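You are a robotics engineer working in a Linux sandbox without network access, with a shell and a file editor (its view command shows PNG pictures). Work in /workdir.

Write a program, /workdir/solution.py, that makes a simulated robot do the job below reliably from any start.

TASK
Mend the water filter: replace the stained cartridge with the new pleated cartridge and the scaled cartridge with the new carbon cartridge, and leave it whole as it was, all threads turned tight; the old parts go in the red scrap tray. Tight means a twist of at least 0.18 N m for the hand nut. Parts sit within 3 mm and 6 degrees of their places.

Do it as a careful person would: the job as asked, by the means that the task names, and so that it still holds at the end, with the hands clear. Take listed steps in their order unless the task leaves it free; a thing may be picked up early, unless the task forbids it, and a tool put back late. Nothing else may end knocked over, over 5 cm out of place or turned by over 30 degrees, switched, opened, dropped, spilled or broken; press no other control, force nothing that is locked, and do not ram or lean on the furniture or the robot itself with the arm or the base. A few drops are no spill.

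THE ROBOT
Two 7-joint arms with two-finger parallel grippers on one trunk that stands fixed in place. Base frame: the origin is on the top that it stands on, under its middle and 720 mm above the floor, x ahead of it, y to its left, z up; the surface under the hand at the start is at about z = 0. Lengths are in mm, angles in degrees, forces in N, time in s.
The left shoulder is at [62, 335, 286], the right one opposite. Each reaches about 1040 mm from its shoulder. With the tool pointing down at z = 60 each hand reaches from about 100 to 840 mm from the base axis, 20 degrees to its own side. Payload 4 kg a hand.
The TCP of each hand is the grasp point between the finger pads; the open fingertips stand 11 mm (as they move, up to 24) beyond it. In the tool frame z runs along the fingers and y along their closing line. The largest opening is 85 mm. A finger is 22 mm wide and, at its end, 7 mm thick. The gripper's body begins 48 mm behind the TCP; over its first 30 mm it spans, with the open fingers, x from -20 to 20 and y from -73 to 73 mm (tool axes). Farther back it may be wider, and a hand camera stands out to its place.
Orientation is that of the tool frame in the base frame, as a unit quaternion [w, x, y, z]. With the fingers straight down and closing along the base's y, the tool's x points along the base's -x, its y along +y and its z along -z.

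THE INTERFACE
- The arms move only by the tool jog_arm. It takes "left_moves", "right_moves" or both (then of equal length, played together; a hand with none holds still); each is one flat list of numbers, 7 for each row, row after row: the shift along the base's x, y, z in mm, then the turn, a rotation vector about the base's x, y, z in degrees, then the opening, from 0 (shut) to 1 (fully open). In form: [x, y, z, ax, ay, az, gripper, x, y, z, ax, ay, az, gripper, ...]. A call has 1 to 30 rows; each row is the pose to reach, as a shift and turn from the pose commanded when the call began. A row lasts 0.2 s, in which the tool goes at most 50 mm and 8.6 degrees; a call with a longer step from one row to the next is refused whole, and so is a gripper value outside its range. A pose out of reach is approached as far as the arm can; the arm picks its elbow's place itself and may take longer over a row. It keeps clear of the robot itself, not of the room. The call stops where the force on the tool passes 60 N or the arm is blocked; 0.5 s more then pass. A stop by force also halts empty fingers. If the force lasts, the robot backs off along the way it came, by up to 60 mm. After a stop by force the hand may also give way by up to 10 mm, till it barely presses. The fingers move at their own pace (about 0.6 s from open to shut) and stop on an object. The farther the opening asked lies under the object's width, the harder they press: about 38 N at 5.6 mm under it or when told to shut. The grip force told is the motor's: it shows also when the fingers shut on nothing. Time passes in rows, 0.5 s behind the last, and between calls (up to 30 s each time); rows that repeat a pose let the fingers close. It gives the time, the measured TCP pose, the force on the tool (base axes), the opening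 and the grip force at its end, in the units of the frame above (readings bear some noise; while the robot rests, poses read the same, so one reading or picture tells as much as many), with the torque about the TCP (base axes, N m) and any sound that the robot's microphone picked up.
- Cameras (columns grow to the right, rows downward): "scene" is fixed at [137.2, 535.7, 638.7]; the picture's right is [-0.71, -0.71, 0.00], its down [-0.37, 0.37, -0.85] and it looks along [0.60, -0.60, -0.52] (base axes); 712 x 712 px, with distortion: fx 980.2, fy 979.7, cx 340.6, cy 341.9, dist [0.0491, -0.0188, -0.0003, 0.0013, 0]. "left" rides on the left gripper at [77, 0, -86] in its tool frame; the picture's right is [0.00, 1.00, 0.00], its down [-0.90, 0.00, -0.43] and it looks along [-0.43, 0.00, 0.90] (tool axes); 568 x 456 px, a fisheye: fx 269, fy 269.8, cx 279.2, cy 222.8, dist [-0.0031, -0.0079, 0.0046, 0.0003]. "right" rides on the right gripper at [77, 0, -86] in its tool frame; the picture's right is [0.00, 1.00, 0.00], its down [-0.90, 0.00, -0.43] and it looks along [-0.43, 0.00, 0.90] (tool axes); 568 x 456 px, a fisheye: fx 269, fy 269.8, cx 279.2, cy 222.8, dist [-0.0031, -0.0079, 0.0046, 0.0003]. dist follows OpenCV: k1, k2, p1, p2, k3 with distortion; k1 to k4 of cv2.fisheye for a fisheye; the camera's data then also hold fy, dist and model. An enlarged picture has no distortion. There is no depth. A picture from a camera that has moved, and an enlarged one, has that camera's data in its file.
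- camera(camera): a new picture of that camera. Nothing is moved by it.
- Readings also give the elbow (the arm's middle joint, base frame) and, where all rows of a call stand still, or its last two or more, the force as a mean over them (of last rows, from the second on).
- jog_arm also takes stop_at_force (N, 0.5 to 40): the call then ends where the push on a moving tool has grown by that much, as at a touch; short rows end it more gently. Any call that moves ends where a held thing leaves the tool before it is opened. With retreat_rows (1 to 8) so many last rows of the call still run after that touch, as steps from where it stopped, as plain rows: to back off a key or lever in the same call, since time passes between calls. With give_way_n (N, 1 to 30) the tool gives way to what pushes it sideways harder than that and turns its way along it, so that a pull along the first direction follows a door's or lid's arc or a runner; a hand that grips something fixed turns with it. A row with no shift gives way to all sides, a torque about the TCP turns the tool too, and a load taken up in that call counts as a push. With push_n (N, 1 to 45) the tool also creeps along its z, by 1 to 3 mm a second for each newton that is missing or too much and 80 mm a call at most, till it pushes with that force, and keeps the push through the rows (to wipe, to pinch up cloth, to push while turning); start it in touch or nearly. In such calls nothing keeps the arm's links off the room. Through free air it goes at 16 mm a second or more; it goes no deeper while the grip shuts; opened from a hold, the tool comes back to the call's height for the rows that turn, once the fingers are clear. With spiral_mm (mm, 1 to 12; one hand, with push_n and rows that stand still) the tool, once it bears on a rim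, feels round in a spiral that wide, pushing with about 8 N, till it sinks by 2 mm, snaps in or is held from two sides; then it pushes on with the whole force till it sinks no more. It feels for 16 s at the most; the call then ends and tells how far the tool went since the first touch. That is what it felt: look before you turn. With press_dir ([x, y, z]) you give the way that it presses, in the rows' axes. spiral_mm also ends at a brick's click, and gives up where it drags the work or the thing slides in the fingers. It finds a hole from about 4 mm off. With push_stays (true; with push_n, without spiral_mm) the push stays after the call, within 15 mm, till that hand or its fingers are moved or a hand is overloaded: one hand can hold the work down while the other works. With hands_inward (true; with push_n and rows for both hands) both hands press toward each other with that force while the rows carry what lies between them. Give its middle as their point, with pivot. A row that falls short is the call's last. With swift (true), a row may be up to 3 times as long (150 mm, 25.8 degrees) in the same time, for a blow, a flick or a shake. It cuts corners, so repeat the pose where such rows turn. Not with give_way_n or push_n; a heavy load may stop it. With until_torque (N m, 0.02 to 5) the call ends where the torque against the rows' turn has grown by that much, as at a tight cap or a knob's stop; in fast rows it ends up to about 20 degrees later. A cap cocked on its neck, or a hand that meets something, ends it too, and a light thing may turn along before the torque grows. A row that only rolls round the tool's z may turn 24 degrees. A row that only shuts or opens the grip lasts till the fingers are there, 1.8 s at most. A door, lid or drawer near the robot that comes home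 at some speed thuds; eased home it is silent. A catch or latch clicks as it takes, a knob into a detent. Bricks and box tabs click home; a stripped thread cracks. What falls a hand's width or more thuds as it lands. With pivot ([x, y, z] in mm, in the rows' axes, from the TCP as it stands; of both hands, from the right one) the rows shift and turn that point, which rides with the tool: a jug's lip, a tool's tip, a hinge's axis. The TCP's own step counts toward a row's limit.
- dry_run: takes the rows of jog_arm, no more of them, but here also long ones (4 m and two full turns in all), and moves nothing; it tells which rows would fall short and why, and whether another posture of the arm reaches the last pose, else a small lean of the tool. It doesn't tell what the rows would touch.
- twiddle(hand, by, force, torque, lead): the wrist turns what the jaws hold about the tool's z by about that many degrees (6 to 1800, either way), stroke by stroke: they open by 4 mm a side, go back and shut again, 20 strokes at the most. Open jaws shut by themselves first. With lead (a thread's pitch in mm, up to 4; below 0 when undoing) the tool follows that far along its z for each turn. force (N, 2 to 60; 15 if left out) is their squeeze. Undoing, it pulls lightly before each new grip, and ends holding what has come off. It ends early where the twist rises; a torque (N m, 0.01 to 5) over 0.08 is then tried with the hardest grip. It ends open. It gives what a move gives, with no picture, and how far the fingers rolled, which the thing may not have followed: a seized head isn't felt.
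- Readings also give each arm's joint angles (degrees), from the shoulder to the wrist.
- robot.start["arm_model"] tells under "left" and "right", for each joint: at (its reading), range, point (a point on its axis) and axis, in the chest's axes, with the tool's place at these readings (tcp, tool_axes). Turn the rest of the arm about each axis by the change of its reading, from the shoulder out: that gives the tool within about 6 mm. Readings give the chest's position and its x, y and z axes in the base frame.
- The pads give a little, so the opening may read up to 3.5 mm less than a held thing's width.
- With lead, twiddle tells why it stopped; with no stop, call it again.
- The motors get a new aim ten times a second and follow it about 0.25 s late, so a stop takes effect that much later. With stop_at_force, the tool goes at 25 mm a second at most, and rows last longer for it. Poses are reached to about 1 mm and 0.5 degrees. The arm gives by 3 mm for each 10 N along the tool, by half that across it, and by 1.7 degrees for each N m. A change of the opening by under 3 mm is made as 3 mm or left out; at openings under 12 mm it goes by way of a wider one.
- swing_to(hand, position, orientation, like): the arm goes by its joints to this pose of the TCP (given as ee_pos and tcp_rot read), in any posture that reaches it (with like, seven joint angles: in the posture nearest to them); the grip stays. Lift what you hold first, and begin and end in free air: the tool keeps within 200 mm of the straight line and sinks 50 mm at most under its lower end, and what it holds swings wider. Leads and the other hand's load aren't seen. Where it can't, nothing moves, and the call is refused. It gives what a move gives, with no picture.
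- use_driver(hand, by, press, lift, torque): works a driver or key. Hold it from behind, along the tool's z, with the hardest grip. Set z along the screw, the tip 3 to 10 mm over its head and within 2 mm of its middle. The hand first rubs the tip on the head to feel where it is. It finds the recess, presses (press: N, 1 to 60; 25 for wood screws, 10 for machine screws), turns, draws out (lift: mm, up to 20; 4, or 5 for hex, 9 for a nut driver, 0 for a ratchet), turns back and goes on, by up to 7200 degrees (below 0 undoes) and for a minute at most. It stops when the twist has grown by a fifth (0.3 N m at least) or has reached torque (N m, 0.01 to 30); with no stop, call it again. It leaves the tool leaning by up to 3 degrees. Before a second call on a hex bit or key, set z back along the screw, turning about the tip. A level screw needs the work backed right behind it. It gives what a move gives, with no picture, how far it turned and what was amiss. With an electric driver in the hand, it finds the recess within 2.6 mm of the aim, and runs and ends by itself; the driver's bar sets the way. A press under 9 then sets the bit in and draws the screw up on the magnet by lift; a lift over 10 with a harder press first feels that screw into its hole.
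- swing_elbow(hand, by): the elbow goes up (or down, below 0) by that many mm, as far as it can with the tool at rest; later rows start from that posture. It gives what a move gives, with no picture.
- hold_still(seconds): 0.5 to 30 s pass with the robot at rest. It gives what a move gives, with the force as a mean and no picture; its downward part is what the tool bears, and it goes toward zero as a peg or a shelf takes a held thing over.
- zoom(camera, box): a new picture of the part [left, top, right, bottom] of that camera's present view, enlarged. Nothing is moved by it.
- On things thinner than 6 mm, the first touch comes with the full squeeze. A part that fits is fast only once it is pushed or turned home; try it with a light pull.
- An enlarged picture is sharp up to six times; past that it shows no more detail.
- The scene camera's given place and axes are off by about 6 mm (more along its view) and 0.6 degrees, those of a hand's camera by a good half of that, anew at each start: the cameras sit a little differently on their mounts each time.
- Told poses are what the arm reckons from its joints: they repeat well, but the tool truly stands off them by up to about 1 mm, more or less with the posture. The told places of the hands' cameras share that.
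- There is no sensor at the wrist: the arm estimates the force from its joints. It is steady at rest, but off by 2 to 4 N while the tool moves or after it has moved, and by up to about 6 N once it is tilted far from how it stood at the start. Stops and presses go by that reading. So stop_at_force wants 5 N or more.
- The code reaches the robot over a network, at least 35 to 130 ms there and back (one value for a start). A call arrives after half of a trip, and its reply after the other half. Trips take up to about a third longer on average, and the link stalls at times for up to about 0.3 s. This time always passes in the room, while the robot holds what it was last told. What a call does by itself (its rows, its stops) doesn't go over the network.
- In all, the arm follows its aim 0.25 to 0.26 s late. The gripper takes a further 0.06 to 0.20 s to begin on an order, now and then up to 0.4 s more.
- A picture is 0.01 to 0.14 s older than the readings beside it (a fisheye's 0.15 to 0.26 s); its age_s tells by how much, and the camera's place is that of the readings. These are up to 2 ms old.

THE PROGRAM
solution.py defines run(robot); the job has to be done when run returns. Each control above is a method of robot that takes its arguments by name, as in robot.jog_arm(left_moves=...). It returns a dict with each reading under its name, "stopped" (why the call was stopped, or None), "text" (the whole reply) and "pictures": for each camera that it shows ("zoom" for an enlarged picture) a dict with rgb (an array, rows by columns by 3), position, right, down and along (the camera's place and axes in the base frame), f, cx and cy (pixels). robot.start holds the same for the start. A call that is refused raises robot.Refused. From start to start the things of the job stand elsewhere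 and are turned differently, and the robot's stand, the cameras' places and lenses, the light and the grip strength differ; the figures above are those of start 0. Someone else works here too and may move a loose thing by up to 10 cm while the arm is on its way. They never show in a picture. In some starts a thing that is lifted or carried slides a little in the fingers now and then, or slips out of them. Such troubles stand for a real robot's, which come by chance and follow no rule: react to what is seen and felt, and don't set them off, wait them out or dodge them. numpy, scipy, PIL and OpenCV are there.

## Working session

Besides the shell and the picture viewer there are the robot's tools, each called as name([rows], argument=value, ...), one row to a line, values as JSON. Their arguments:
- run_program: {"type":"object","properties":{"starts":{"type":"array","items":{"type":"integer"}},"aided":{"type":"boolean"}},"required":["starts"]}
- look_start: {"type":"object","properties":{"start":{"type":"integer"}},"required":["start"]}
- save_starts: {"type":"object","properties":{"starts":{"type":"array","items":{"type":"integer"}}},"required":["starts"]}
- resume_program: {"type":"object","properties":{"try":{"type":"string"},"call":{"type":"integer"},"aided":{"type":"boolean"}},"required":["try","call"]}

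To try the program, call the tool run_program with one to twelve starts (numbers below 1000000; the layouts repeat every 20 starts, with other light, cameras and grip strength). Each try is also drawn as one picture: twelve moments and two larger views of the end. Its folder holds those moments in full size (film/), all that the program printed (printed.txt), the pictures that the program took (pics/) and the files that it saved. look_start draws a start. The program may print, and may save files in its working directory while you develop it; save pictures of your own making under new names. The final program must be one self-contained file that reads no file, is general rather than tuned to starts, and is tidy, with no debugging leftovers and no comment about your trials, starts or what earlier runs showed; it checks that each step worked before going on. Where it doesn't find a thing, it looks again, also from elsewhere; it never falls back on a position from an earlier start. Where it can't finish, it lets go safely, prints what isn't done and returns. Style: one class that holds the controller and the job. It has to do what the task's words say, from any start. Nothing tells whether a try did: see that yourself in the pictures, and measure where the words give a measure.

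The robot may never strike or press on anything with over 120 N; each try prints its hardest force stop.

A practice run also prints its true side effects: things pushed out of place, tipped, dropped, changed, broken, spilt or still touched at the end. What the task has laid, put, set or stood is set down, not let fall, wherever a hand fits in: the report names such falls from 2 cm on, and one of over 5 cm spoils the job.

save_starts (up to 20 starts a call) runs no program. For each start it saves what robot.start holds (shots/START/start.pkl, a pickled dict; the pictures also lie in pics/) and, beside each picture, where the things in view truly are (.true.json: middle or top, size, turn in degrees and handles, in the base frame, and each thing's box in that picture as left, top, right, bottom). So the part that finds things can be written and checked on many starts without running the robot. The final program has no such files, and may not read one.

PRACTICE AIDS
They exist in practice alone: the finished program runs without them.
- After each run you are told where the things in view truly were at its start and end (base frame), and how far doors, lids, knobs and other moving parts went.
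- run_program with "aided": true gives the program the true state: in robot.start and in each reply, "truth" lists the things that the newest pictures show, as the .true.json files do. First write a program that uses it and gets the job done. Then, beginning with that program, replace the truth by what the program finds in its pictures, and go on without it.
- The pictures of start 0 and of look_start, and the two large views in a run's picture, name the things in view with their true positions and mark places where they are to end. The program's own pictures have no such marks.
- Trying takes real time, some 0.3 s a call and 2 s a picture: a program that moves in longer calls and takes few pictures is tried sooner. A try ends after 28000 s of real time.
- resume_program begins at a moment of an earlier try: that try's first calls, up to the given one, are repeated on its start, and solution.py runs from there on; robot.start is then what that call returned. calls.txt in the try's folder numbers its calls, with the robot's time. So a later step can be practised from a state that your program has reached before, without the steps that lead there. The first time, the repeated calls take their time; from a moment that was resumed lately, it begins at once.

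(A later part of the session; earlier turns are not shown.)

```bash
cd /workdir; wc -l dev/main.py dev/wrap.py dev/drop.py; sed -n 1,420p dev/main.py
```

```text
 1246 dev/main.py
   90 dev/wrap.py
   27 dev/drop.py
 1363 total
"""Mends the water filter with the left arm, guided by the camera on that hand.

Lengths are in mm, angles in degrees. The hand is placed by its grip point, which lies
on the axis of the part between the pads, by its heading (the side the camera is on)
and by its tilt (how far the fingers point that way instead of straight down).
"""
from collections import namedtuple
from contextlib import suppress
from types import SimpleNamespace as Record

import cv2
import numpy as np
from scipy.optimize import least_squares
from scipy.spatial.transform import Rotation

# The filter and the things round it; heights are over the table.
BOARD_TOP = 8.0
FOOT_RIM = (55.2, 27.0)                      # radius, height
FOOT_TOP = 30.0
ROD_TIP = 172.0
TIP_RINGS = ((4.0, 170.8), (2.8, ROD_TIP))   # the two edges of the tip's chamfer
THREAD_START = 157.0                         # where the loose nut rests on the rod
PITCH = 1.25
TRAY_HALF, TRAY_FLOOR, TRAY_RIM = np.array([65.0, 50.0]), 12.0, 38.0
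TIGHT = 0.25                                 # N m, with a margin over what is asked

# Colours as log(red / green), log(blue / green), log(brightness), less the board's.
BLUE, GREEN, RED = (-0.28, 0.30, 0.15), (-0.34, -0.82, 0.1), (1.14, -0.1, -0.15)
WHITE, BLACK = (0.14, -0.15, 0.65), (0.2, -0.25, -0.5)
OLIVE, SLATE = (0.03, -0.42, 0.3), (0.08, 0.02, 0.3)

# What shows of a part from any side: the radii of its walls, and its rings as (radius, height),
# beginning with the two at the ends of the wall.
NUT = (17.0,), ((17.0, 5.0), (17.0, 19.5), (8.7, 0.0))
COLLAR = (20.0,), ((20.0, 4.0), (20.0, 15.0), (11.0, 0.0))
BOWL = (27.7, 22.2), ((26.3, 0.0), (25.7, 105.5), (23.0, 109.5), (11.5, 109.0), (11.5, 105.0))
CARTRIDGE = (21.0,), ((21.0, 0.0), (21.0, 47.0))

# name: radius, height, seat on the filter, grip height, hand's tilt, colour of the top, outline
PARTS = {
    "hand nut": (17.7, 19.5, 150.0, 19.0, 0, BLACK, NUT),
    "sealing collar": (20.0, 15.0, 135.0, 20.0, 0, BLUE, COLLAR),
    "filter bowl": (28.0, 109.0, 30.0, 87.0, 40, None, BOWL),
    "scaled cartridge": (21.0, 47.0, 85.0, 35.0, 40, OLIVE, CARTRIDGE),
    "stained cartridge": (21.0, 47.0, 38.0, 35.0, 40, SLATE, CARTRIDGE),
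    "new pleated cartridge": (21.0, 47.0, 38.0, 35.0, 40, BLUE, CARTRIDGE),
    "new carbon cartridge": (21.0, 47.0, 85.0, 35.0, 40, GREEN, CARTRIDGE),
}
COVER = "hand nut", "sealing collar", "filter bowl"
OLD = "stained cartridge", "scaled cartridge"
NEW = "new pleated cartridge", "new carbon cartridge"

# The arm and the hand.
SHOULDER = np.array([60.0, 330.0, 285.7])
COLUMNS = np.array([[0.0, 0.0], [60.0, -330.0]])      # the trunk and the other arm
UPPER_ARM, FOREARM, HAND = 420.8, 314.3, 317.5
GRIP_POINT = 8.0                             # beyond the TCP
FINGERTIP = np.array([16.0, 11.0])           # its corner from the grip point: along, across
FULL_OPENING = 85.0
PLAY = 16.0                                  # opening over a part's width
CARRY = ROD_TIP + 20                         # a carried part stays above this, less its slide
SWING = 270.0                                # grip point during swings
TOUCH = 8.0                                  # N
TRIES = 8
DETOUR = 8.0                                 # the cost of one more carry
FIELD = 160.0                                # half of what a look from high above takes in
FAINT, CLEAR = 0.25, 0.35                    # matches that may be a part, and that surely are
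AROUND = np.arange(8) * np.pi / 4
UP = np.array([0.0, 0.0, 1.0])
SURVEY = (((295, 200, 370), 3), ((320, -30, 380), 15), ((560, 70, 380), 18))   # point, tilt

# How a part is to be put down: the hand's tilt, the grip point's height, the width between the
# pads and, unless the part will then be upright, its axis in the tool's frame.
Grip = namedtuple("Grip", "tilt grip width axis")


def unit(angle):
    return np.array([np.cos(np.radians(angle)), np.sin(np.radians(angle))])


def wrap(angle):
    return (angle + 180) % 360 - 180


def by_score(found):
    return found.score


def frame(head, tilt):
    """Axes of the tool for a heading and a tilt."""
    (ch, sh), (ct, st) = unit(head), unit(tilt)
    return np.array([[ch * ct, sh, ch * st], [sh * ct, -ch, sh * st], [st, 0, -ct]])


def bearing(point):
    """Direction from the shoulder to a point."""
    return np.degrees(np.arctan2(point[1] - SHOULDER[1], point[0] - SHOULDER[0]))


def circles(centre, radii, height, angles):
    """Points on level circles, by angle and radius."""
    x = centre[0] + np.outer(np.cos(angles), radii)
    y = centre[1] + np.outer(np.sin(angles), radii)
    return np.dstack([x, y, np.full_like(x, height)])


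def band(step, inner, outer):
    """Kernel that averages over a ring, and the direction of each of its cells."""
    axis = step * np.arange(-int(outer / step), int(outer / step) + 1)
    x, y = np.meshgrid(axis, axis)
    inside = (np.hypot(x, y) >= inner) & (np.hypot(x, y) <= outer)
    return (inside / inside.sum()).astype(np.float32), np.arctan2(y, x).astype(np.float32)


class FilterJob:
    """LookupError stands for a mishap that calls for another look and another try,
    RuntimeError for one that ends the job."""

    def __init__(self, robot):
        self.robot = robot
        self.now = dict(robot.start)
        self.opening = FULL_OPENING
        self.held = self.hold = None
        self.shunned = []                    # holds that have met something
        self.blocked = 0.0                   # how far over the ground the held part last touched
        self.surveys = 0
        self.tight = False
        self.camera = robot.start["pictures"]["left"]
        self.mount = self.camera_on_hand(self.camera)
        self.lens = np.zeros(6)              # the camera's shift and turn on its mount
        self.board_colour = self.outline = self.room = self.walls = None
        self.rod = self.tray = None
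        # A part's place is "rod", "board", "tray", "hand" or "lost". While it is not upright,
        # fallen holds its centre and the direction from its base to its top. Where the fingers
        # have closed on it in vain is noted in missed.
        self.parts = {
            name: Record(name=name, radius=radius, height=height, seat=seat, grip=grip, tilt=tilt,
                         colour=colour, walls=walls, rings=rings, aloft=CARRY + max(height, grip),
                         xy=None, base=seat, fallen=None, missed=[],
                         place="lost" if name in NEW else "rod")
            for name, (radius, height, seat, grip, tilt, colour, (walls, rings)) in PARTS.items()}

    # ------------------------------------------------------------------ moving

    def call(self, control, **arguments):
        try:
            reply = getattr(self.robot, control)(**arguments)
        except self.robot.Refused as refusal:
            raise LookupError(f"{control} was refused: {refusal}") from refusal
        self.now.update(reply)
        part = self.held
        if part and self.now["left_opening"] < self.hold.end.width - 6:
            self.held, part.place, part.xy = None, "lost", self.pose()[0][:2]
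            raise LookupError(f"the {part.name} has slipped out of the fingers")
        return reply

    def pose(self):
        """Grip point and axes of the tool."""
        w, x, y, z = self.now["left_tcp_rot"]
        axes = Rotation.from_quat([x, y, z, w]).as_matrix()
        return self.now["left_ee_pos"] + GRIP_POINT * axes[:, 2], axes

    def stance(self):
        """Grip point, heading (within half a turn of the arm's bearing) and tilt."""
        point, axes = self.pose()
        head = np.degrees(np.arctan2(axes[0, 1], -axes[1, 1]))
        tilt = np.degrees(np.arctan2(axes[:2, 2] @ unit(head), -axes[2, 2]))
        return point, bearing(point) + wrap(head - bearing(point)), tilt

    def follow(self, path, **options):
        """Goes through (point, axes) pairs, one a row. Tells whether it was stopped."""
        for first in range(0, len(path), 22):
            start, start_axes = self.pose()
            rows = []
            for point, axes in path[first:first + 22] + [path[:first + 22][-1]]:
                shift = point - start - GRIP_POINT * (axes[:, 2] - start_axes[:, 2])
                turn = Rotation.from_matrix(axes @ start_axes.T).as_rotvec(degrees=True)
                rows += [*shift, *turn, self.opening / FULL_OPENING]
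            if self.call("jog_arm", left_moves=[float(v) for v in rows], **options)["stopped"]:
                return True
        return False

    def move(self, goal, head=None, tilt=None, step=30.0, slack=5.0, **options):
        """Goes straight to a pose, at most step mm a row."""
        start, head0, tilt0 = self.stance()
        way = np.asarray(goal, float) - start
        pan = 0 if head is None else head - head0
        lean = 0 if tilt is None else tilt - tilt0
        count = int(max(np.linalg.norm(way) / step, np.hypot(pan, lean) / 7)) + 1
        path = [(start + share * way, frame(head0 + share * pan, tilt0 + share * lean))
                for share in np.arange(1, count + 1) / count]
        stopped = self.follow(path, **options)
        if stopped and not options:
            raise LookupError(self.now["stopped"])
        if "out of reach" in self.now["text"] and np.linalg.norm(self.pose()[0] - goal) > slack:
            raise LookupError("the arm fell short")
        return stopped

    def settle(self, goal, head, tilt):
        """Goes to a pose and takes out what is left of the error."""
        self.move(goal, head, tilt)
        for _ in range(3):
            point, head0, tilt0 = self.stance()
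            error = np.linalg.norm((point - goal) * [1, 1, 0.5])
            if error < 0.5:
                return
            gain = 1.0 if error > 2 else 0.5
            self.move(point + gain * (goal - point), (head + head0) / 2, (tilt + tilt0) / 2)

    def rise(self, height, step=30.0):
        point = self.pose()[0]
        if point[2] < height - 1:
            self.move([*point[:2], height], step=step, slack=25)

    def lower(self, xy, height, step=10.0):
        """Goes down feeling for a touch; a touch counts when it is felt twice at one height."""
        touched = np.inf
        while self.move([*xy, height], step=step, stop_at_force=TOUCH):
            level = self.pose()[0][2]
            if level > touched - 2 or level < height + 6:
                return True
            touched = level
            self.rise(level + 3)
        return False

    def set_fingers(self, opening):
        self.opening = min(opening, FULL_OPENING)
        self.call("jog_arm", left_moves=[0.0] * 6 + [self.opening / FULL_OPENING])

    def open_round(self, play=PLAY):
        self.set_fingers(self.hold.end.width + play)

    def close_on(self, part):
        self.set_fingers(0)
        if abs(self.now["left_opening"] - self.hold.end.width) > 3:
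            self.open_round()
            part.missed.append(part.xy)
            part.place = "rod" if part.place == "rod" and part.colour else "lost"
            raise LookupError(f"the fingers did not close on the {part.name}")

    def swing_joints(self, hand, point, axes, angles):
        x, y, z, w = Rotation.from_matrix(axes).as_quat().tolist()
        self.call("swing_to", hand=hand, position=(point - GRIP_POINT * axes[:, 2]).tolist(),
                  orientation=[w, x, y, z], like=[float(angle) for angle in angles])

    def swing(self, point, head, tilt, branch):
        """Goes to a high pose by the joints, which also puts the elbow back up. Where there is
        no direct way, it goes by a pose with the wrist straight."""
        self.rise(SWING)
        goal = "left", point, frame(head, tilt), self.joints(point, head, tilt, branch)[0]
        try:
            self.swing_joints(*goal)
        except LookupError:
            head = bearing(self.rod if self.rod is not None else point)
            point = np.array([*(SHOULDER[:2] + 445 * unit(head)), 340])
            self.swing_joints("left", point, frame(head, 45), self.joints(point, head, 45, 1)[0])
            self.swing_joints(*goal)

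    # ---------------------------------------------------------------- planning

    @staticmethod
    def joints(point, head, tilt, branch):
        """Joint angles with the elbow up and the wrist bent to one side, and their strain."""
        axes = frame(head, tilt)
        wrist = point - HAND * axes[:, 2]
        reach = wrist - SHOULDER
        span = np.linalg.norm(reach)
        if not 280 < span < 728:
            return np.zeros(7), np.inf
        bend = np.arccos((span ** 2 - UPPER_ARM ** 2 - FOREARM ** 2) / (2 * UPPER_ARM * FOREARM))
        lean = np.arccos(reach[2] / span) - np.arcsin(FOREARM * np.sin(bend) / span)
        rest = frame(bearing(wrist), 180 - np.degrees(lean + bend)).T @ axes
        angles = np.degrees([-np.radians(bearing(wrist)), lean, 0, bend,
                             np.arctan2(-branch * rest[1, 2], -branch * rest[0, 2]),
                             branch * np.arccos(np.clip(rest[2, 2], -1, 1)),
                             np.arctan2(-branch * rest[2, 1], branch * rest[2, 0])])
        apart = np.linalg.norm(COLUMNS - wrist[:2], axis=1).min()
        if np.any(np.abs(angles[4:]) > [160, 110, 160]) or apart < 150:
            return angles, np.inf
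        strain = (np.sum((angles[4:] / [130, 110, 130]) ** 4) + (15 / (abs(angles[5]) + 1)) ** 2
                  + ((span - 520) / 210) ** 6 + (160 / apart) ** 6)
        return angles, strain

    def loose_parts(self, spared=None):
        return [part for part in self.parts.values() if part is not spared and part.place in ("board", "tray")]

    @staticmethod
    def bulk(part):
        """An upright cylinder (x, y, radius, top) round a loose part."""
        if not part.fallen:
            return *part.xy, part.radius, part.base + part.height
        return *part.xy, np.hypot(part.radius, part.height / 2), 2 * part.fallen.centre[2] - part.base

    def obstacles(self, spared, at_rod=False):
        """Upright cylinders for all that stands about, less one part and, at the rod, the rod."""
        side = max(self.outline[1] - self.outline[[0, 2]], key=np.linalg.norm)      # the foot's ports lie along it
        found = [(*xy, 50, 300) for xy in (*COLUMNS, SHOULDER[:2])] + [(*self.rod, 58, FOOT_TOP)]
        found += [(*(self.rod + out * side / np.linalg.norm(side)), 14, FOOT_TOP) for out in (-68, 68)]
        found += [self.bulk(part) for part in self.loose_parts(spared)]
        if not at_rod:
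            found.append((*self.rod, 29 if self.parts["filter bowl"].place == "rod" else 22, 140))
            found.append((*self.rod, 20, ROD_TIP))
        for share in np.linspace(-1, 1, 17):
            for corner in ((share, 1), (share, -1), (1, share), (-1, share)):
                found.append((*self.in_tray(corner * (TRAY_HALF - 2)), 2, TRAY_RIM))
        return np.array(found)

    def in_tray(self, offset):
        return self.tray.xy + offset[0] * unit(self.tray.angle) + offset[1] * unit(self.tray.angle + 90)

    def footing(self, xy):
        """The place that a loose part is in at a point, and the level that it stands on."""
        axes = np.array([unit(self.tray.angle), unit(self.tray.angle + 90)])
        if np.all(np.abs(axes @ (xy - self.tray.xy)) < TRAY_HALF - 10):
            return "tray", TRAY_FLOOR
        return "board", float(self.ground(xy))

    def ground(self, xy):
        """The level of the foot, the board or the table at points."""
        on_foot = np.linalg.norm(xy - self.rod, axis=-1) < FOOT_RIM[0]
        return np.where(on_foot, FOOT_TOP, BOARD_TOP * self.on_board(*xy.T))

    def wall_distance(self, points):
        return np.min(points @ self.walls[:, :3].T + self.walls[:, 3], axis=-1)

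    @staticmethod
    def hand(point, head, tilt, opening):
        """The hand as a set of balls: their centres and radii."""
        gap = opening / 2
        balls = [(x, side * (gap + 4), z, 5) for x in (-7, 7) for side in (-1, 1) for z in (9, -5, -20)]
        balls += [(0, side * (gap + out), z, size) for side in (-1, 1)
                  for out, z, size in ((12, -35, 14), (17, -55, 18))]
        balls += [(0, side * 40, -80, 25) for side in (-1, 1)]
        balls += [(0, 0, z, 47) for z in range(-115, -330, -40)]
        balls = np.array(balls + [(80, 0, -103, 22), (55, 0, -173, 38), (-50, 0, -133, 32)])
        return point + balls[:, :3] @ frame(head, tilt).T, balls[:, 3]

    def clearance(self, centres, radii, obstacles):
        """Least distance from a set of balls to the obstacles and the walls."""
        aside = np.linalg.norm(centres[:, None, :2] - obstacles[:, :2], axis=2) - obstacles[:, 2]
        above = centres[:, 2:] - obstacles[:, 3]
        apart = np.hypot(np.maximum(aside, 0), np.maximum(above, 0)).min(axis=1)
        return np.min(np.minimum(apart, self.wall_distance(centres)) - radii)

    def rate(self, part, hold, base, obstacles):
        """A hold over a level with each posture of the wrist that suits it, and what that costs."""
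        centres, radii = self.hand(hold.point, hold.head, hold.tilt, hold.end.width + PLAY)
        if np.min(centres[:, 2] - radii) < base + 1:
            return
        room = min(self.clearance(centres + shift, radii, obstacles) for shift in (0, hold.look - hold.point))
        cost = hold.cost + (7 / max(room, 2)) ** 2
        cost += 4 * sum(np.linalg.norm(other.point - hold.point) < 30 and abs(other.head - hold.head) < 40
                        for other in self.shunned)
        for branch in (1, -1) if room > 1 else ():
            strain = max(self.joints(p, hold.head, hold.tilt, branch)[1] for p in (
                hold.point, np.array([*hold.point[:2], part.aloft]), np.array([*hold.look[:2], SWING])))
            if np.isfinite(strain):
                yield Record(**{**vars(hold), "cost": cost + strain}, branch=branch,
                             angles=self.joints(hold.point, hold.head, hold.tilt, branch)[0])

    def holds(self, part, place, xy, base, end, cost=0.0):
        """The ways to hold a part at a point. From a hold's look point the camera is over the
        part, with the fingers clear of it."""
        obstacles = self.obstacles(part, place == "rod")
        top = max(base + part.height, ROD_TIP * (place == "rod"))
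        found = []
        for head in bearing(xy) + np.arange(-150, 151, 15):
            hold = Record(point=np.array([*xy, base + end.grip]), head=head, tilt=end.tilt, end=end, cost=cost,
                          look=np.array([*(xy - (0 if end.tilt else 70) * unit(head)), top + 40]))
            found += self.rate(part, hold, base, obstacles)
        return found

    def turning_holds(self, part):
        """The ways to hold a fallen part so that tilting the hand stands it up or, if it is upside
        down, lays it on its side; and, at a high cost, those that only take it out into the open."""
        centre, axis = part.fallen.centre, part.fallen.axis
        along, across, lying = part.grip - part.height / 2, 2 * part.radius, part.radius + 4
        ways = []      # point, heading, change of tilt, grip height at the end, width, cost
        if axis[2] < -0.9:
            for head in range(0, 360, 20):
                ways.append((centre + along * UP, head, 0, part.grip, across, DETOUR))
                ways += [(centre + along * UP + [*(4 * side * unit(head)), 0], head, 90 * side, lying, across, 0)
                         for side in (-1, 1)]
        else:
            for top in (axis,) if part.rings[2:] else (axis, -axis):
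                head, lean = np.degrees([np.arctan2(top[1], top[0]), np.arccos(top[2])])
                for turn, side in ((0, 1), (180, -1)):
                    ways.append((centre + along * top + 4 * UP, head + turn, side * lean, part.grip, across, 0))
            for turn, side in ((0, 1), (180, -1)):
                for offset in (0, -40, 40) if part.height > 100 else (0,):
                    ways.append((centre + offset * top + 4 * UP, head + turn, side * (lean - 90), lying, across,
                                 DETOUR + abs(offset) / 20))
                if part.height < FULL_OPENING - PLAY:
                    ways.append((centre + 4 * UP, head + turn + 90, 0, lying, part.height, DETOUR + 2))
        obstacles, found = self.obstacles(part, np.linalg.norm(part.xy - self.rod) < 30), []
        for point, head, change, grip, width, cost in ways:
            for tilt in range(-45, 61, 15):
                top = np.round(axis @ frame(head, tilt), 3) if grip == lying or not change else None
                hold = Record(point=point, head=bearing(point) + wrap(head - bearing(point)), tilt=tilt, cost=cost,
                              look=point + 70 * UP, end=Grip(tilt + change, grip, width, top is not None and tuple(top)))
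                if abs(hold.end.tilt) < 95:
                    found += self.rate(part, hold, part.base, obstacles)
        return found

    def parking(self, part):
        """Free places on the board, best first, each with its cost. The bowl has the first choice."""
        spots = np.c_[self.room.x[::5, ::5].ravel(), self.room.y[::5, ::5].ravel()]
        free = self.room.free[::5, ::5].ravel()
        spots, free = spots[free > 0], free[free > 0]
        bowl, others = self.parts["filter bowl"], [self.bulk(other) for other in self.loose_parts(part)]
        if part is not bowl and bowl.place == "rod" and self.parts["stained cartridge"].place == "rod":
            others += [(*xy, bowl.radius, bowl.height) for xy, _ in self.parking(bowl)[:1]]
        cost = np.linalg.norm(spots - self.rod, axis=1) / 300
        for x, y, radius, top in [*self.obstacles(part), *others, (*self.rod, 80, FOOT_TOP)]:
            gap = np.linalg.norm(spots - [x, y], axis=1) - radius
            free = np.minimum(free, gap)
            cost = np.maximum(cost, 3 * (1 - gap / (60 + max(0.6 * top, part.height * (radius > 5)))))
        cost += (40 / np.maximum(free, 1)) ** 3
        cost += 5 * np.maximum(0, 1 - self.wall_distance(np.c_[spots, 0 * free]) / (80 + part.height))
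        cost += np.maximum(0, np.linalg.norm(spots - SHOULDER[:2], axis=1) - 580 - 3 * part.tilt) / 40
```

```bash
cd /workdir; sed -n 420,830p dev/main.py
```

```text
        cost += np.maximum(0, np.linalg.norm(spots - SHOULDER[:2], axis=1) - 580 - 3 * part.tilt) / 40
        for other in [*others, self.tray.xy]:      # nothing is to be carried over another thing
            apart = np.angle((spots - self.rod) @ [1, 1j] / ((other[:2] - self.rod) @ [1, 1j]), deg=True)
            cost += 0.8 * np.exp(-(apart / 16) ** 2)
        for other in self.shunned:
            cost += 4 * (np.linalg.norm(spots - other.point[:2], axis=1) < 60)
        return [(spots[i], cost[i]) for i in np.argsort(cost)[:12] if free[i] > part.radius + 15]

    def tray_spots(self, part):
        """Free places in the tray for a cartridge, each with its cost."""
        others = [self.bulk(other) for other in self.loose_parts(part)]
        found = []
        for offset in [(x, y) for x in (-36, -28, 28, 36) for y in (-18, -8, 0, 8, 18)]:
            xy = self.in_tray(offset)
            gap = min(*(TRAY_HALF - np.abs(offset) - 4), 40,
                      *(np.linalg.norm(xy - other[:2]) - other[2] for other in others)) - part.radius
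            if gap > 2:
                found.append((xy, 6 / gap))
        return found

    def leads_on(self, part, hold):
        """Whether a part that is put down with this hold is upright, or can well be turned further."""
        if not hold.end.axis:
            return True
        axis = frame(hold.head, hold.tilt) @ hold.end.axis
        centre = np.array([*hold.point[:2], BOARD_TOP + (part.radius if axis[2] > -0.9 else part.height / 2)])
        was = part.xy, part.base, part.fallen
        part.xy, part.base, part.fallen = centre[:2], BOARD_TOP, Record(centre=centre, axis=axis)
        onward = self.turning_holds(part)
        part.xy, part.base, part.fallen = was
        return any(hold.cost < 3 for hold in onward)

    def plan(self, part, starts, goal):
        """The cheapest pair of holds between which the part can be carried to its goal."""
        if goal == "rod":
            spots, level = [(self.rod, 0.0)], part.seat
        elif goal == "tray":
            spots, level = self.tray_spots(part), TRAY_FLOOR
        else:
            spots, level = self.parking(part), BOARD_TOP
        ends = [hold for end in {hold.end for hold in starts} for xy, cost in spots
                for hold in self.holds(part, goal, xy, level, end, cost)]
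        pairs = [(a.cost + b.cost + np.abs(a.angles - b.angles).max() / 150, a, b)
                 for a in starts for b in ends if a.branch == b.branch and a.end == b.end]
        for _, a, b in sorted(pairs, key=lambda pair: pair[0]):
            poses = np.linspace([*a.point[:2], a.head, a.tilt], [*b.point[:2], b.head, b.tilt], 9)
            way = [self.joints(np.array([x, y, part.aloft]), head, tilt, a.branch)
                   for x, y, head, tilt in poses]
            if max(strain for _, strain in way[2:]) < 6 and np.abs(
                    np.diff([angles for angles, _ in way], axis=0)).max() < 45 and self.leads_on(part, b):
                return a, b
        raise RuntimeError(f"there is no clear way to bring the {part.name} to the {goal}")

    # ------------------------------------------------------------------ seeing

    def camera_on_hand(self, picture):
        point, axes = self.pose()
        return Record(position=(picture["position"] - point) @ axes,
                      axes=np.array([picture[k] for k in ("right", "down", "along")]) @ axes)

    def project(self, picture, points, lens=None):
        """Pixels at which points of the base frame show, and the slopes of their rays."""
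        lens = self.lens if lens is None else lens
        axes = np.array([picture[k] for k in ("right", "down", "along")])
        local = (np.asarray(points, float) - picture["position"]) @ axes.T - lens[:3]
        local = local @ Rotation.from_rotvec(lens[3:], degrees=True).as_matrix()
        slope = local[..., :2] / np.maximum(local[..., 2:], 1e-3)
        bent = slope
        if picture.get("model") == "fisheye":
            size = np.maximum(np.linalg.norm(slope, axis=-1, keepdims=True), 1e-9)
            angle = np.arctan(size)
            bent = slope / size * angle * np.polyval([*picture["dist"][::-1], 1], angle ** 2)
        return bent * [picture["f"], picture.get("fy", picture["f"])] + [picture["cx"], picture["cy"]], slope

    def shoot(self, points=None):
        """A picture of the whole view or, enlarged, of the given points."""
        if points is None:
            picture = dict(self.call("camera", camera="left")["pictures"]["left"])
        else:
            point, axes = self.pose()
            right, down, along = self.mount.axes @ axes.T
            view = dict(self.camera, position=point + axes @ self.mount.position,
                        right=right, down=down, along=along)
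            pixels = self.project(view, np.reshape(points, (-1, 3)))[0]
            size = np.array(self.camera["rgb"].shape[1::-1])
            half = np.clip(np.ptp(pixels, axis=0).max() / 2, 40, size[1] / 2 - 1)
            middle = np.clip((pixels.min(axis=0) + pixels.max(axis=0)) / 2, half, size - half - 1)
            box = [int(v) for v in (*(middle - half), *(middle + half))]
            picture = dict(self.call("zoom", camera="left", box=box)["pictures"]["zoom"])
        red, green, blue = np.moveaxis(np.log(picture["rgb"].astype(np.float32) + 6), 2, 0)
        picture["tones"] = np.dstack([red - green, blue - green, (red + green + blue) / 3])
        return picture

    def sample(self, picture, points, blur=0.0):
        """Colours at a grid of points, and which of the points the picture shows."""
        pixels, slope = self.project(picture, points)
        tones = cv2.GaussianBlur(picture["tones"], (0, 0), blur) if blur > 0.4 else picture["tones"]
        shown = np.all((pixels > 1) & (pixels < np.array(tones.shape[1::-1]) - 2), axis=-1)
        if picture.get("model") == "fisheye":
            shown &= (np.linalg.norm(slope, axis=-1) < 1.5) & (slope[..., 1] < 0.12)
        pixels = np.clip(pixels, -5, 5000).astype(np.float32)
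        return cv2.remap(tones, pixels, None, cv2.INTER_LINEAR, borderMode=cv2.BORDER_REPLICATE), shown

    def flatten(self, picture, centre, height, half, step):
        """What the picture shows on a level plane, as a map."""
        axis = step * np.arange(-int(half / step), int(half / step) + 1)
        x, y = np.meshgrid(centre[0] + axis, centre[1] + axis)
        shrink = step * picture["f"] / max(picture["position"][2] - height, 20)
        tones, shown = self.sample(picture, np.dstack([x, y, np.full_like(x, height)]), 0.5 * shrink)
        return Record(x=x, y=y, step=step, tones=tones, shown=shown)

    def likeness(self, tones, colour):
        """How much each cell looks like a colour, from 0 to 1."""
        colour = np.array(colour)
        spread = 0.09 + 0.22 * np.hypot(*colour[:2])
        apart = (tones - self.board_colour - colour) / [spread, spread, 0.7]
        return np.exp(-0.5 * np.sum(apart ** 2, axis=-1)).astype(np.float32)

    @staticmethod
    def edges(plan, blur=1.0, crest=0.0):
        """For each cell, how clear an edge is there (up to 1) with twice its normal's angle.
        With crest, a strong edge counts no wider than a faint one."""
        dy, dx = np.gradient(cv2.GaussianBlur(plan.tones, (0, 0), blur), axis=(0, 1))
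        xx, yy, xy = (np.sum(a * b, axis=2) * plan.shown for a, b in ((dx, dx), (dy, dy), (dx, dy)))
        energy = xx + yy
        usual = (4 - crest) * np.median(energy[plan.shown]) + crest * cv2.GaussianBlur(energy, (0, 0), 2.5)
        return ((xx - yy + 2j * xy) / (energy + usual + 1e-9)).astype(np.complex64)

    def ring_score(self, plan, radii):
        """For each cell, the share of the circles round it that runs along an edge."""
        edges, score = self.edges(plan), 0
        for radius in radii:
            kernel, angle = band(plan.step, radius - plan.step, radius + plan.step)
            score += cv2.filter2D(edges.real.copy(), -1, kernel * np.cos(2 * angle))
            score += cv2.filter2D(edges.imag.copy(), -1, kernel * np.sin(2 * angle))
        return score / len(radii)

    def disc_score(self, plan, radius, colour):
        """For each cell, how well a disc of a colour round it stands out."""
        alike = self.likeness(plan.tones, colour) * plan.shown
        inside = cv2.filter2D(alike, -1, band(plan.step, 0.55 * radius, 0.9 * radius)[0])
        return inside - cv2.filter2D(alike, -1, band(plan.step, 1.1 * radius, 1.45 * radius)[0])

    def trace(self, picture, centre, rings, lobes=0):
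        """Fits concentric level circles (radius, height) to the edges near them."""
        angles = np.linspace(0, 2 * np.pi, 120, endpoint=False)
        shape = [np.ones_like(angles)] + [f(lobes * angles) for f in (np.cos, np.sin) if lobes]
        design = np.hstack([np.tile(np.c_[np.cos(angles), np.sin(angles)], (len(rings), 1)),
                            np.kron(np.eye(len(rings)), np.transpose(shape))])
        width = 0.35 + 0.06 * rings[0][0] + 0.2 * lobes
        offsets = np.linspace(-width, width, 41)
        centre = np.array(centre, float)
        for _ in range(2):
            edges = []
            for radius, height in rings:
                tones, shown = self.sample(picture, circles(centre, radius + offsets, height, angles), 1.0)
                change = np.linalg.norm(np.gradient(cv2.blur(tones, (3, 3)), axis=1), axis=2)
                best = np.argmax(change * np.exp(-0.7 * (offsets / width) ** 2), axis=1)
                edges.append(np.where(shown.all(axis=1), offsets[best], 10 * width))
            edges, fit = np.concatenate(edges), np.zeros(design.shape[1])
            for scale in width * np.array([1.5, 1.0, 0.7, 0.5, 0.35, 0.25, 0.25]):
                weight = np.maximum(0, 1 - ((edges - design @ fit) / scale) ** 2)
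                fit = np.linalg.lstsq(design * weight[:, None], edges * weight, rcond=None)[0]
            centre += fit[:2]
        return Record(xy=centre, radius=rings[0][0] + fit[2], support=np.mean(weight > 0.3))

    def measure(self, picture, guess, reach, rings, colour=None, lobes=0):
        """Finds concentric circles within reach of a guess; None where they do not show."""
        radius, height = rings[0]
        step = max(radius / (12 if lobes else 36), 0.7 * (picture["position"][2] - height) / picture["f"])
        plan = self.flatten(picture, guess, height, reach + 1.5 * radius, step)
        if not plan.shown.any():
            return None
        score = self.ring_score(plan, [ring[0] for ring in rings])
        if colour:
            score = (score + self.disc_score(plan, radius, colour)) / 2
        score[np.hypot(plan.x - guess[0], plan.y - guess[1]) > reach] = -1
        best = np.unravel_index(np.argmax(score), score.shape)
        found = self.trace(picture, (plan.x[best], plan.y[best]), rings, lobes)
        found.score = score[best]
        return found if found.score > 0.25 and found.support > 0.35 else None

    def measure_top(self, picture, part, xy, base, reach):
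        knurled = part.colour is BLACK
        rings = [(part.radius - 0.7 * knurled, base + part.height - 0.7)]
        return self.measure(picture, xy, reach, rings, part.colour, 8 * knurled)

    def sight_part(self, part, xy, base, reach):
        """Takes an enlarged picture of a standing part's top and measures it."""
        picture = self.shoot(circles(xy, [reach + 1.2 * part.radius], base + part.height, AROUND))
        return self.measure_top(picture, part, xy, base, reach)

    def sight_foot(self, reach=12):
        """Takes an enlarged picture of the filter and measures the rim of its foot."""
        picture = self.shoot([circles(self.rod, [FOOT_RIM[0] + reach], FOOT_RIM[1], AROUND),
                              circles(self.rod, [4 + reach], ROD_TIP, AROUND)])
        rim = self.measure(picture, self.rod, reach, [FOOT_RIM])
        if not rim:
            raise LookupError("the filter is not where it was")
        return picture, rim

    def sight_rod(self):
        """Measures where the rod stands: first by the rim of the foot, then by its own tip."""
        picture, rim = self.sight_foot()
        tip = self.measure(picture, rim.xy, 3.5, TIP_RINGS)
        if not tip:
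            raise LookupError("the tip of the rod is not to be seen")
        self.rod = tip.xy
        return self.rod

    def on_board(self, x, y):
        corners = self.outline
        sides = [(x - a[0]) * (b[1] - a[1]) - (y - a[1]) * (b[0] - a[0]) > 0
                 for a, b in zip(corners, np.roll(corners, 1, axis=0))]
        return np.all(sides, axis=0) | ~np.any(sides, axis=0)

    def search(self, picture, centre, half, radius, height, colour, spared=None):
        """The best match for a round top that belongs to none of the other parts."""
        plan = self.flatten(picture, centre, height, half, 1.0 if half < 200 else 2.0)
        score = self.ring_score(plan, [radius])
        if colour:
            score = (score + self.disc_score(plan, radius, colour)) / 2
        score -= 0.15 * ~self.on_board(plan.x, plan.y)
        eye = np.array(picture["position"])
        for other in self.parts.values() if spared else ():
            if other is not spared and other.place in ("rod", "board", "tray"):
                xy = self.rod if other.place == "rod" else other.xy
                x, y = eye[:2] + (xy - eye[:2]) * (eye[2] - height) / (eye[2] - other.base - other.height)
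                score[np.hypot(plan.x - x, plan.y - y) < 15] = 0
        cell = np.unravel_index(np.argmax(score), score.shape)
        return Record(score=score[cell], xy=np.array([plan.x[cell], plan.y[cell]]))

    def search_board(self, pictures, *top, spared=None):
        """Where a round top (radius, height, colour) shows best on or near the board, or None."""
        middle, half = self.outline.mean(axis=0), np.ptp(self.outline, axis=0).max() / 2 + 120
        best = max((self.search(picture, middle, half, *top, spared) for picture in pictures), key=by_score)
        return best.xy if best.score > 0.35 else None

    def find_tray(self, picture):
        """The tray's middle and long axis from its red outline, or None."""
        middle, half = self.outline.mean(axis=0), np.ptp(self.outline, axis=0).max() / 2 + 120
        plan = self.flatten(picture, middle, TRAY_RIM, half, 1.5)
        red = (plan.tones[..., 0] - self.board_colour[0] > 0.55) & plan.shown
        red &= plan.tones[..., 0] - plan.tones[..., 1] - self.board_colour[0] + self.board_colour[1] > 0.55
        count, labels, stats, _ = cv2.connectedComponentsWithStats(red.astype(np.uint8))
        if count < 2:
            return None
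        blob = labels == 1 + np.argmax(stats[1:, cv2.CC_STAT_AREA])
        centre, size, angle = cv2.minAreaRect(np.c_[plan.x[blob], plan.y[blob]].astype(np.float32))
        if size[0] < size[1]:
            size, angle = size[::-1], angle + 90
        excess = np.array(size) / 2 - TRAY_HALF
        if np.any(excess < -4) or np.any(excess > 12):
            return None
        axes = np.array([unit(angle), unit(angle + 90)])
        away = axes @ (centre - np.array(picture["position"][:2]))
        shift = np.sign(away) * excess * (np.abs(away) > TRAY_HALF)      # the near wall shows too
        return Record(xy=centre + shift @ axes, angle=angle, distance=np.linalg.norm(away))

    def map_board(self, pictures):
        """Learns the board's colour, its outline and where it is bare."""
        plans = [self.flatten(picture, (520, 0), BOARD_TOP, 520, 3.0) for picture in pictures]
        tones = np.vstack([plan.tones[plan.shown] for plan in plans])
        blueness = tones[:, 1] - tones[:, 0] - 0.5 * tones[:, 2]
        self.board_colour = np.median(tones[blueness > np.percentile(blueness, 80)], axis=0)
        bare = np.any([(np.linalg.norm((plan.tones - self.board_colour) / [1, 1, 5], axis=2) < 0.13)
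                       & plan.shown for plan in plans], axis=0)
        bare = cv2.morphologyEx(bare.astype(np.uint8), cv2.MORPH_CLOSE, np.ones((3, 3)))
        bare = cv2.morphologyEx(bare, cv2.MORPH_OPEN, np.ones((7, 7)))
        _, labels, stats, _ = cv2.connectedComponentsWithStats(bare)
        bare = labels == 1 + np.argmax(stats[1:, cv2.CC_STAT_AREA])
        x, y = plans[0].x, plans[0].y
        self.outline = cv2.boxPoints(cv2.minAreaRect(np.c_[x[bare], y[bare]].astype(np.float32)))
        self.room = Record(x=x, y=y, free=3.0 * cv2.distanceTransform(bare.astype(np.uint8), cv2.DIST_L2, 5))
        self.map_walls(pictures)

    def map_walls(self, pictures):
        """Planes (inward normal, offset) to keep within: far out where the table beside the board is
        bare, close and sloping along a side that has something like the leaflet on it."""
        walls = []
        for a, b in zip(self.outline, np.roll(self.outline, 1, axis=0)):
            out = (a + b) / 2 - self.outline.mean(axis=0)
            out /= np.linalg.norm(out)
            strip = np.linspace(a, b, 120)[:, None] + np.linspace(20, 110, 25)[:, None] * out
            busy = []
            for picture in pictures:
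                tones, shown = self.sample(picture, np.dstack([strip, np.zeros(strip.shape[:2])]))
                busy += list((np.abs(tones[..., 2] - cv2.blur(tones[..., 2], (5, 5))) > 0.08)[shown])
            for away, slope in ((15, 57), (190, 90)) if np.mean(busy) > 0.05 else ((400, 90),):
                up, inward = unit(slope)
                walls.append([*(-inward * out), up, inward * (a @ out + away)])
        self.walls = np.array(walls)

    def survey(self):
        """Pictures of the table from several high places, other ones each time."""
        shift = 40 * unit(137 * self.surveys) if self.surveys else np.zeros(2)
        self.surveys += 1
        pictures = []
        for point, tilt in SURVEY:
            point = np.array(point) + [*shift, 0]
            self.swing(point, bearing(point), tilt, 1)
            pictures.append(self.shoot())
        return pictures

    def overlook(self, xy, half=FIELD, aside=0.0):
        """An enlarged picture of a place from high above it, or from about so far aside;
        None where the arm cannot look."""
        views, obstacles = [], self.obstacles(None)
        for head in bearing(xy) + np.arange(-90, 91, 30):
            for tilt in range(-30, 50, 10):
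                axes = frame(head, tilt)
                offset, ray = axes @ self.mount.position, axes @ self.mount.axes.T @ [0, -0.36, 1]
                eye = ray * (300 + offset[2]) / ray[2]
                point = [*xy, 0] + eye - offset
                cost = self.joints(point, head, tilt, 1)[1] + np.sum((eye[:2] - aside) ** 2) / 120 ** 2
                if cost < 10 and self.clearance(*self.hand(point, head, tilt, FULL_OPENING), obstacles) > 0:
                    views.append((cost, point, head, tilt))
        for _, point, head, tilt in sorted(views, key=lambda view: view[0])[:3]:
            with suppress(LookupError):
                self.swing(point, head, tilt, 1)
                return self.shoot(circles(xy, [half], BOARD_TOP, AROUND))
        return None

    def scan(self, xy):
        """Pictures from over a place and then from all round it, each with its middle."""
        for centre in [xy] + [xy + 1.3 * FIELD * unit(angle) for angle in range(0, 360, 45)]:
            picture = self.overlook(centre)
            if picture:
                self.tray = self.find_tray(picture) or self.tray
                yield picture, centre

    def locate_filter(self):
        for picture, centre in self.scan(self.rod):
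            found = self.search(picture, centre, FIELD, *FOOT_RIM, WHITE)
            if found.score > 0.4:
                self.rod = found.xy
                return
        raise LookupError("the filter is not to be seen")

    def edge_view(self, picture, centre, half, part):
        """A picture's edges by direction, as they show on a level plane, less those of the other parts."""
        plan = self.flatten(picture, centre, BOARD_TOP + part.radius, half, 1.0)
        view = Record(eye=np.array(picture["position"]), level=BOARD_TOP + part.radius,
                      corner=np.array([plan.x[0, 0], plan.y[0, 0]]))
        kept = np.ones(plan.x.shape, np.uint8)
        for other in self.parts.values() if part.colour else ():
            if other is not part and other.place != "lost" and not other.fallen:
                xy = self.rod if other.place == "rod" else other.xy
                ends = [circles(xy, [other.radius + 4], other.base + z, AROUND) for z in (0, other.height)]
                cv2.fillConvexPoly(kept, cv2.convexHull(self.cells(view, np.vstack(ends)).astype(np.int32)), 0)
        corners = np.array([[1, 1], [1, -1], [-1, -1], [-1, 1]])
        for inset, height in ((0, TRAY_RIM), (4, TRAY_RIM), (6, TRAY_FLOOR), (2, BOARD_TOP)):
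            rim = np.array([[*self.in_tray(corner * (TRAY_HALF - inset)), height] for corner in corners])
            cv2.polylines(kept, [self.cells(view, rim).astype(np.int32)], True, 0, 10)
        edges = self.edges(plan, 0.8, 1.0) * kept
        layers = [np.abs(edges) * np.maximum(-np.cos(np.angle(edges) - turn * np.pi / 6), 0) ** 4
                  for turn in range(12)]
        view.edges = {slack: np.array([cv2.GaussianBlur(cv2.dilate(layer, np.ones((slack, slack))), (0, 0),
                                                        slack / 5 + 0.4) for layer in layers])
                      for slack in (1, 5)}
        return view

    @staticmethod
    def cells(view, points):
        """Where points show on the plane of an edge view."""
        rays = points - view.eye
        return view.eye[:2] - view.corner + rays[..., :2] * (view.level - view.eye[2]) / rays[..., 2:]

    def match(self, view, part, centres, axes, slack):
        """For each pose of a part, how well all the lines of its outline run along edges."""
        sight = view.eye - centres
        along = np.sum(sight * axes, axis=1, keepdims=True)
        toward = sight - along * axes
        apart = np.linalg.norm(toward, axis=1, keepdims=True) + 1e-6
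        basis = np.stack([toward / apart, np.cross(axes, toward / apart), axes], axis=1)
        around = np.linspace(-np.pi, np.pi, 17)
        levels = [height - part.height / 2 for _, height in part.rings]
        lines = []      # radius, angles, levels, which of its pieces can be seen
        for (radius, _), level in zip(part.rings, levels):
            seen = ((along - level) * level > 0) | (not part.colour)
            if radius in part.walls:
                seen = seen | (np.cos(around[1:] - np.pi / 16) > radius / apart)
            lines.append((radius, around, level, seen))
        for radius in part.walls:
            limb = np.arccos(np.minimum(radius / apart, 1))
            lines += [(radius, side * limb, np.linspace(*levels[:2], 17), apart > radius) for side in (-1, 1)]
        edges, support, length = view.edges[slack], 0, 0
        for radius, angles, level, seen in lines:
            local = np.stack(np.broadcast_arrays(radius * np.cos(angles), radius * np.sin(angles), level), axis=-1)
            cells = self.cells(view, centres[:, None] + local @ basis)
            steps, middles = np.diff(cells, axis=1), (cells[:, 1:] + cells[:, :-1]) / 2
            weight = np.hypot(steps[..., 0], steps[..., 1]) * seen
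            layer = np.rint(np.arctan2(steps[..., 1], steps[..., 0]) / np.pi * 12).astype(int) % 12
            column, row = np.moveaxis(np.clip(np.rint(middles).astype(int), 0, edges.shape[1] - 1), -1, 0)
            support += np.sum(edges[layer, row, column] * weight, axis=1) ** 0.25 * weight.sum(axis=1) ** 0.75
            length += weight.sum(axis=1)
        misses = sum(np.linalg.norm(centres[:, :2] - xy, axis=1) < 30 for xy in part.missed)
        return (support / length) ** 4 * 0.75 ** misses * (1 if part.colour else 1.8)      # glass shows faintly

    @staticmethod
    def stature(part, axes):
        """How high the centre of a part is over what it rests on."""
        return part.radius * np.hypot(axes[..., 0], axes[..., 1]) + part.height / 2 * np.abs(axes[..., 2])

    def refine(self, views, part, centre, axis):
        """The pose near a guess at which a part's outline best fits the views."""
        scatter = np.random.default_rng(0)
        for spread in (6, 4, 4, 3, 3, 2, 2, 1, 1, 0.5):
            centres = centre + spread * scatter.normal(size=(400, 3))
            axes = axis + spread * scatter.normal(size=(400, 3)) / max(part.radius, part.height / 2)
            axes /= np.linalg.norm(axes, axis=1, keepdims=True)
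```

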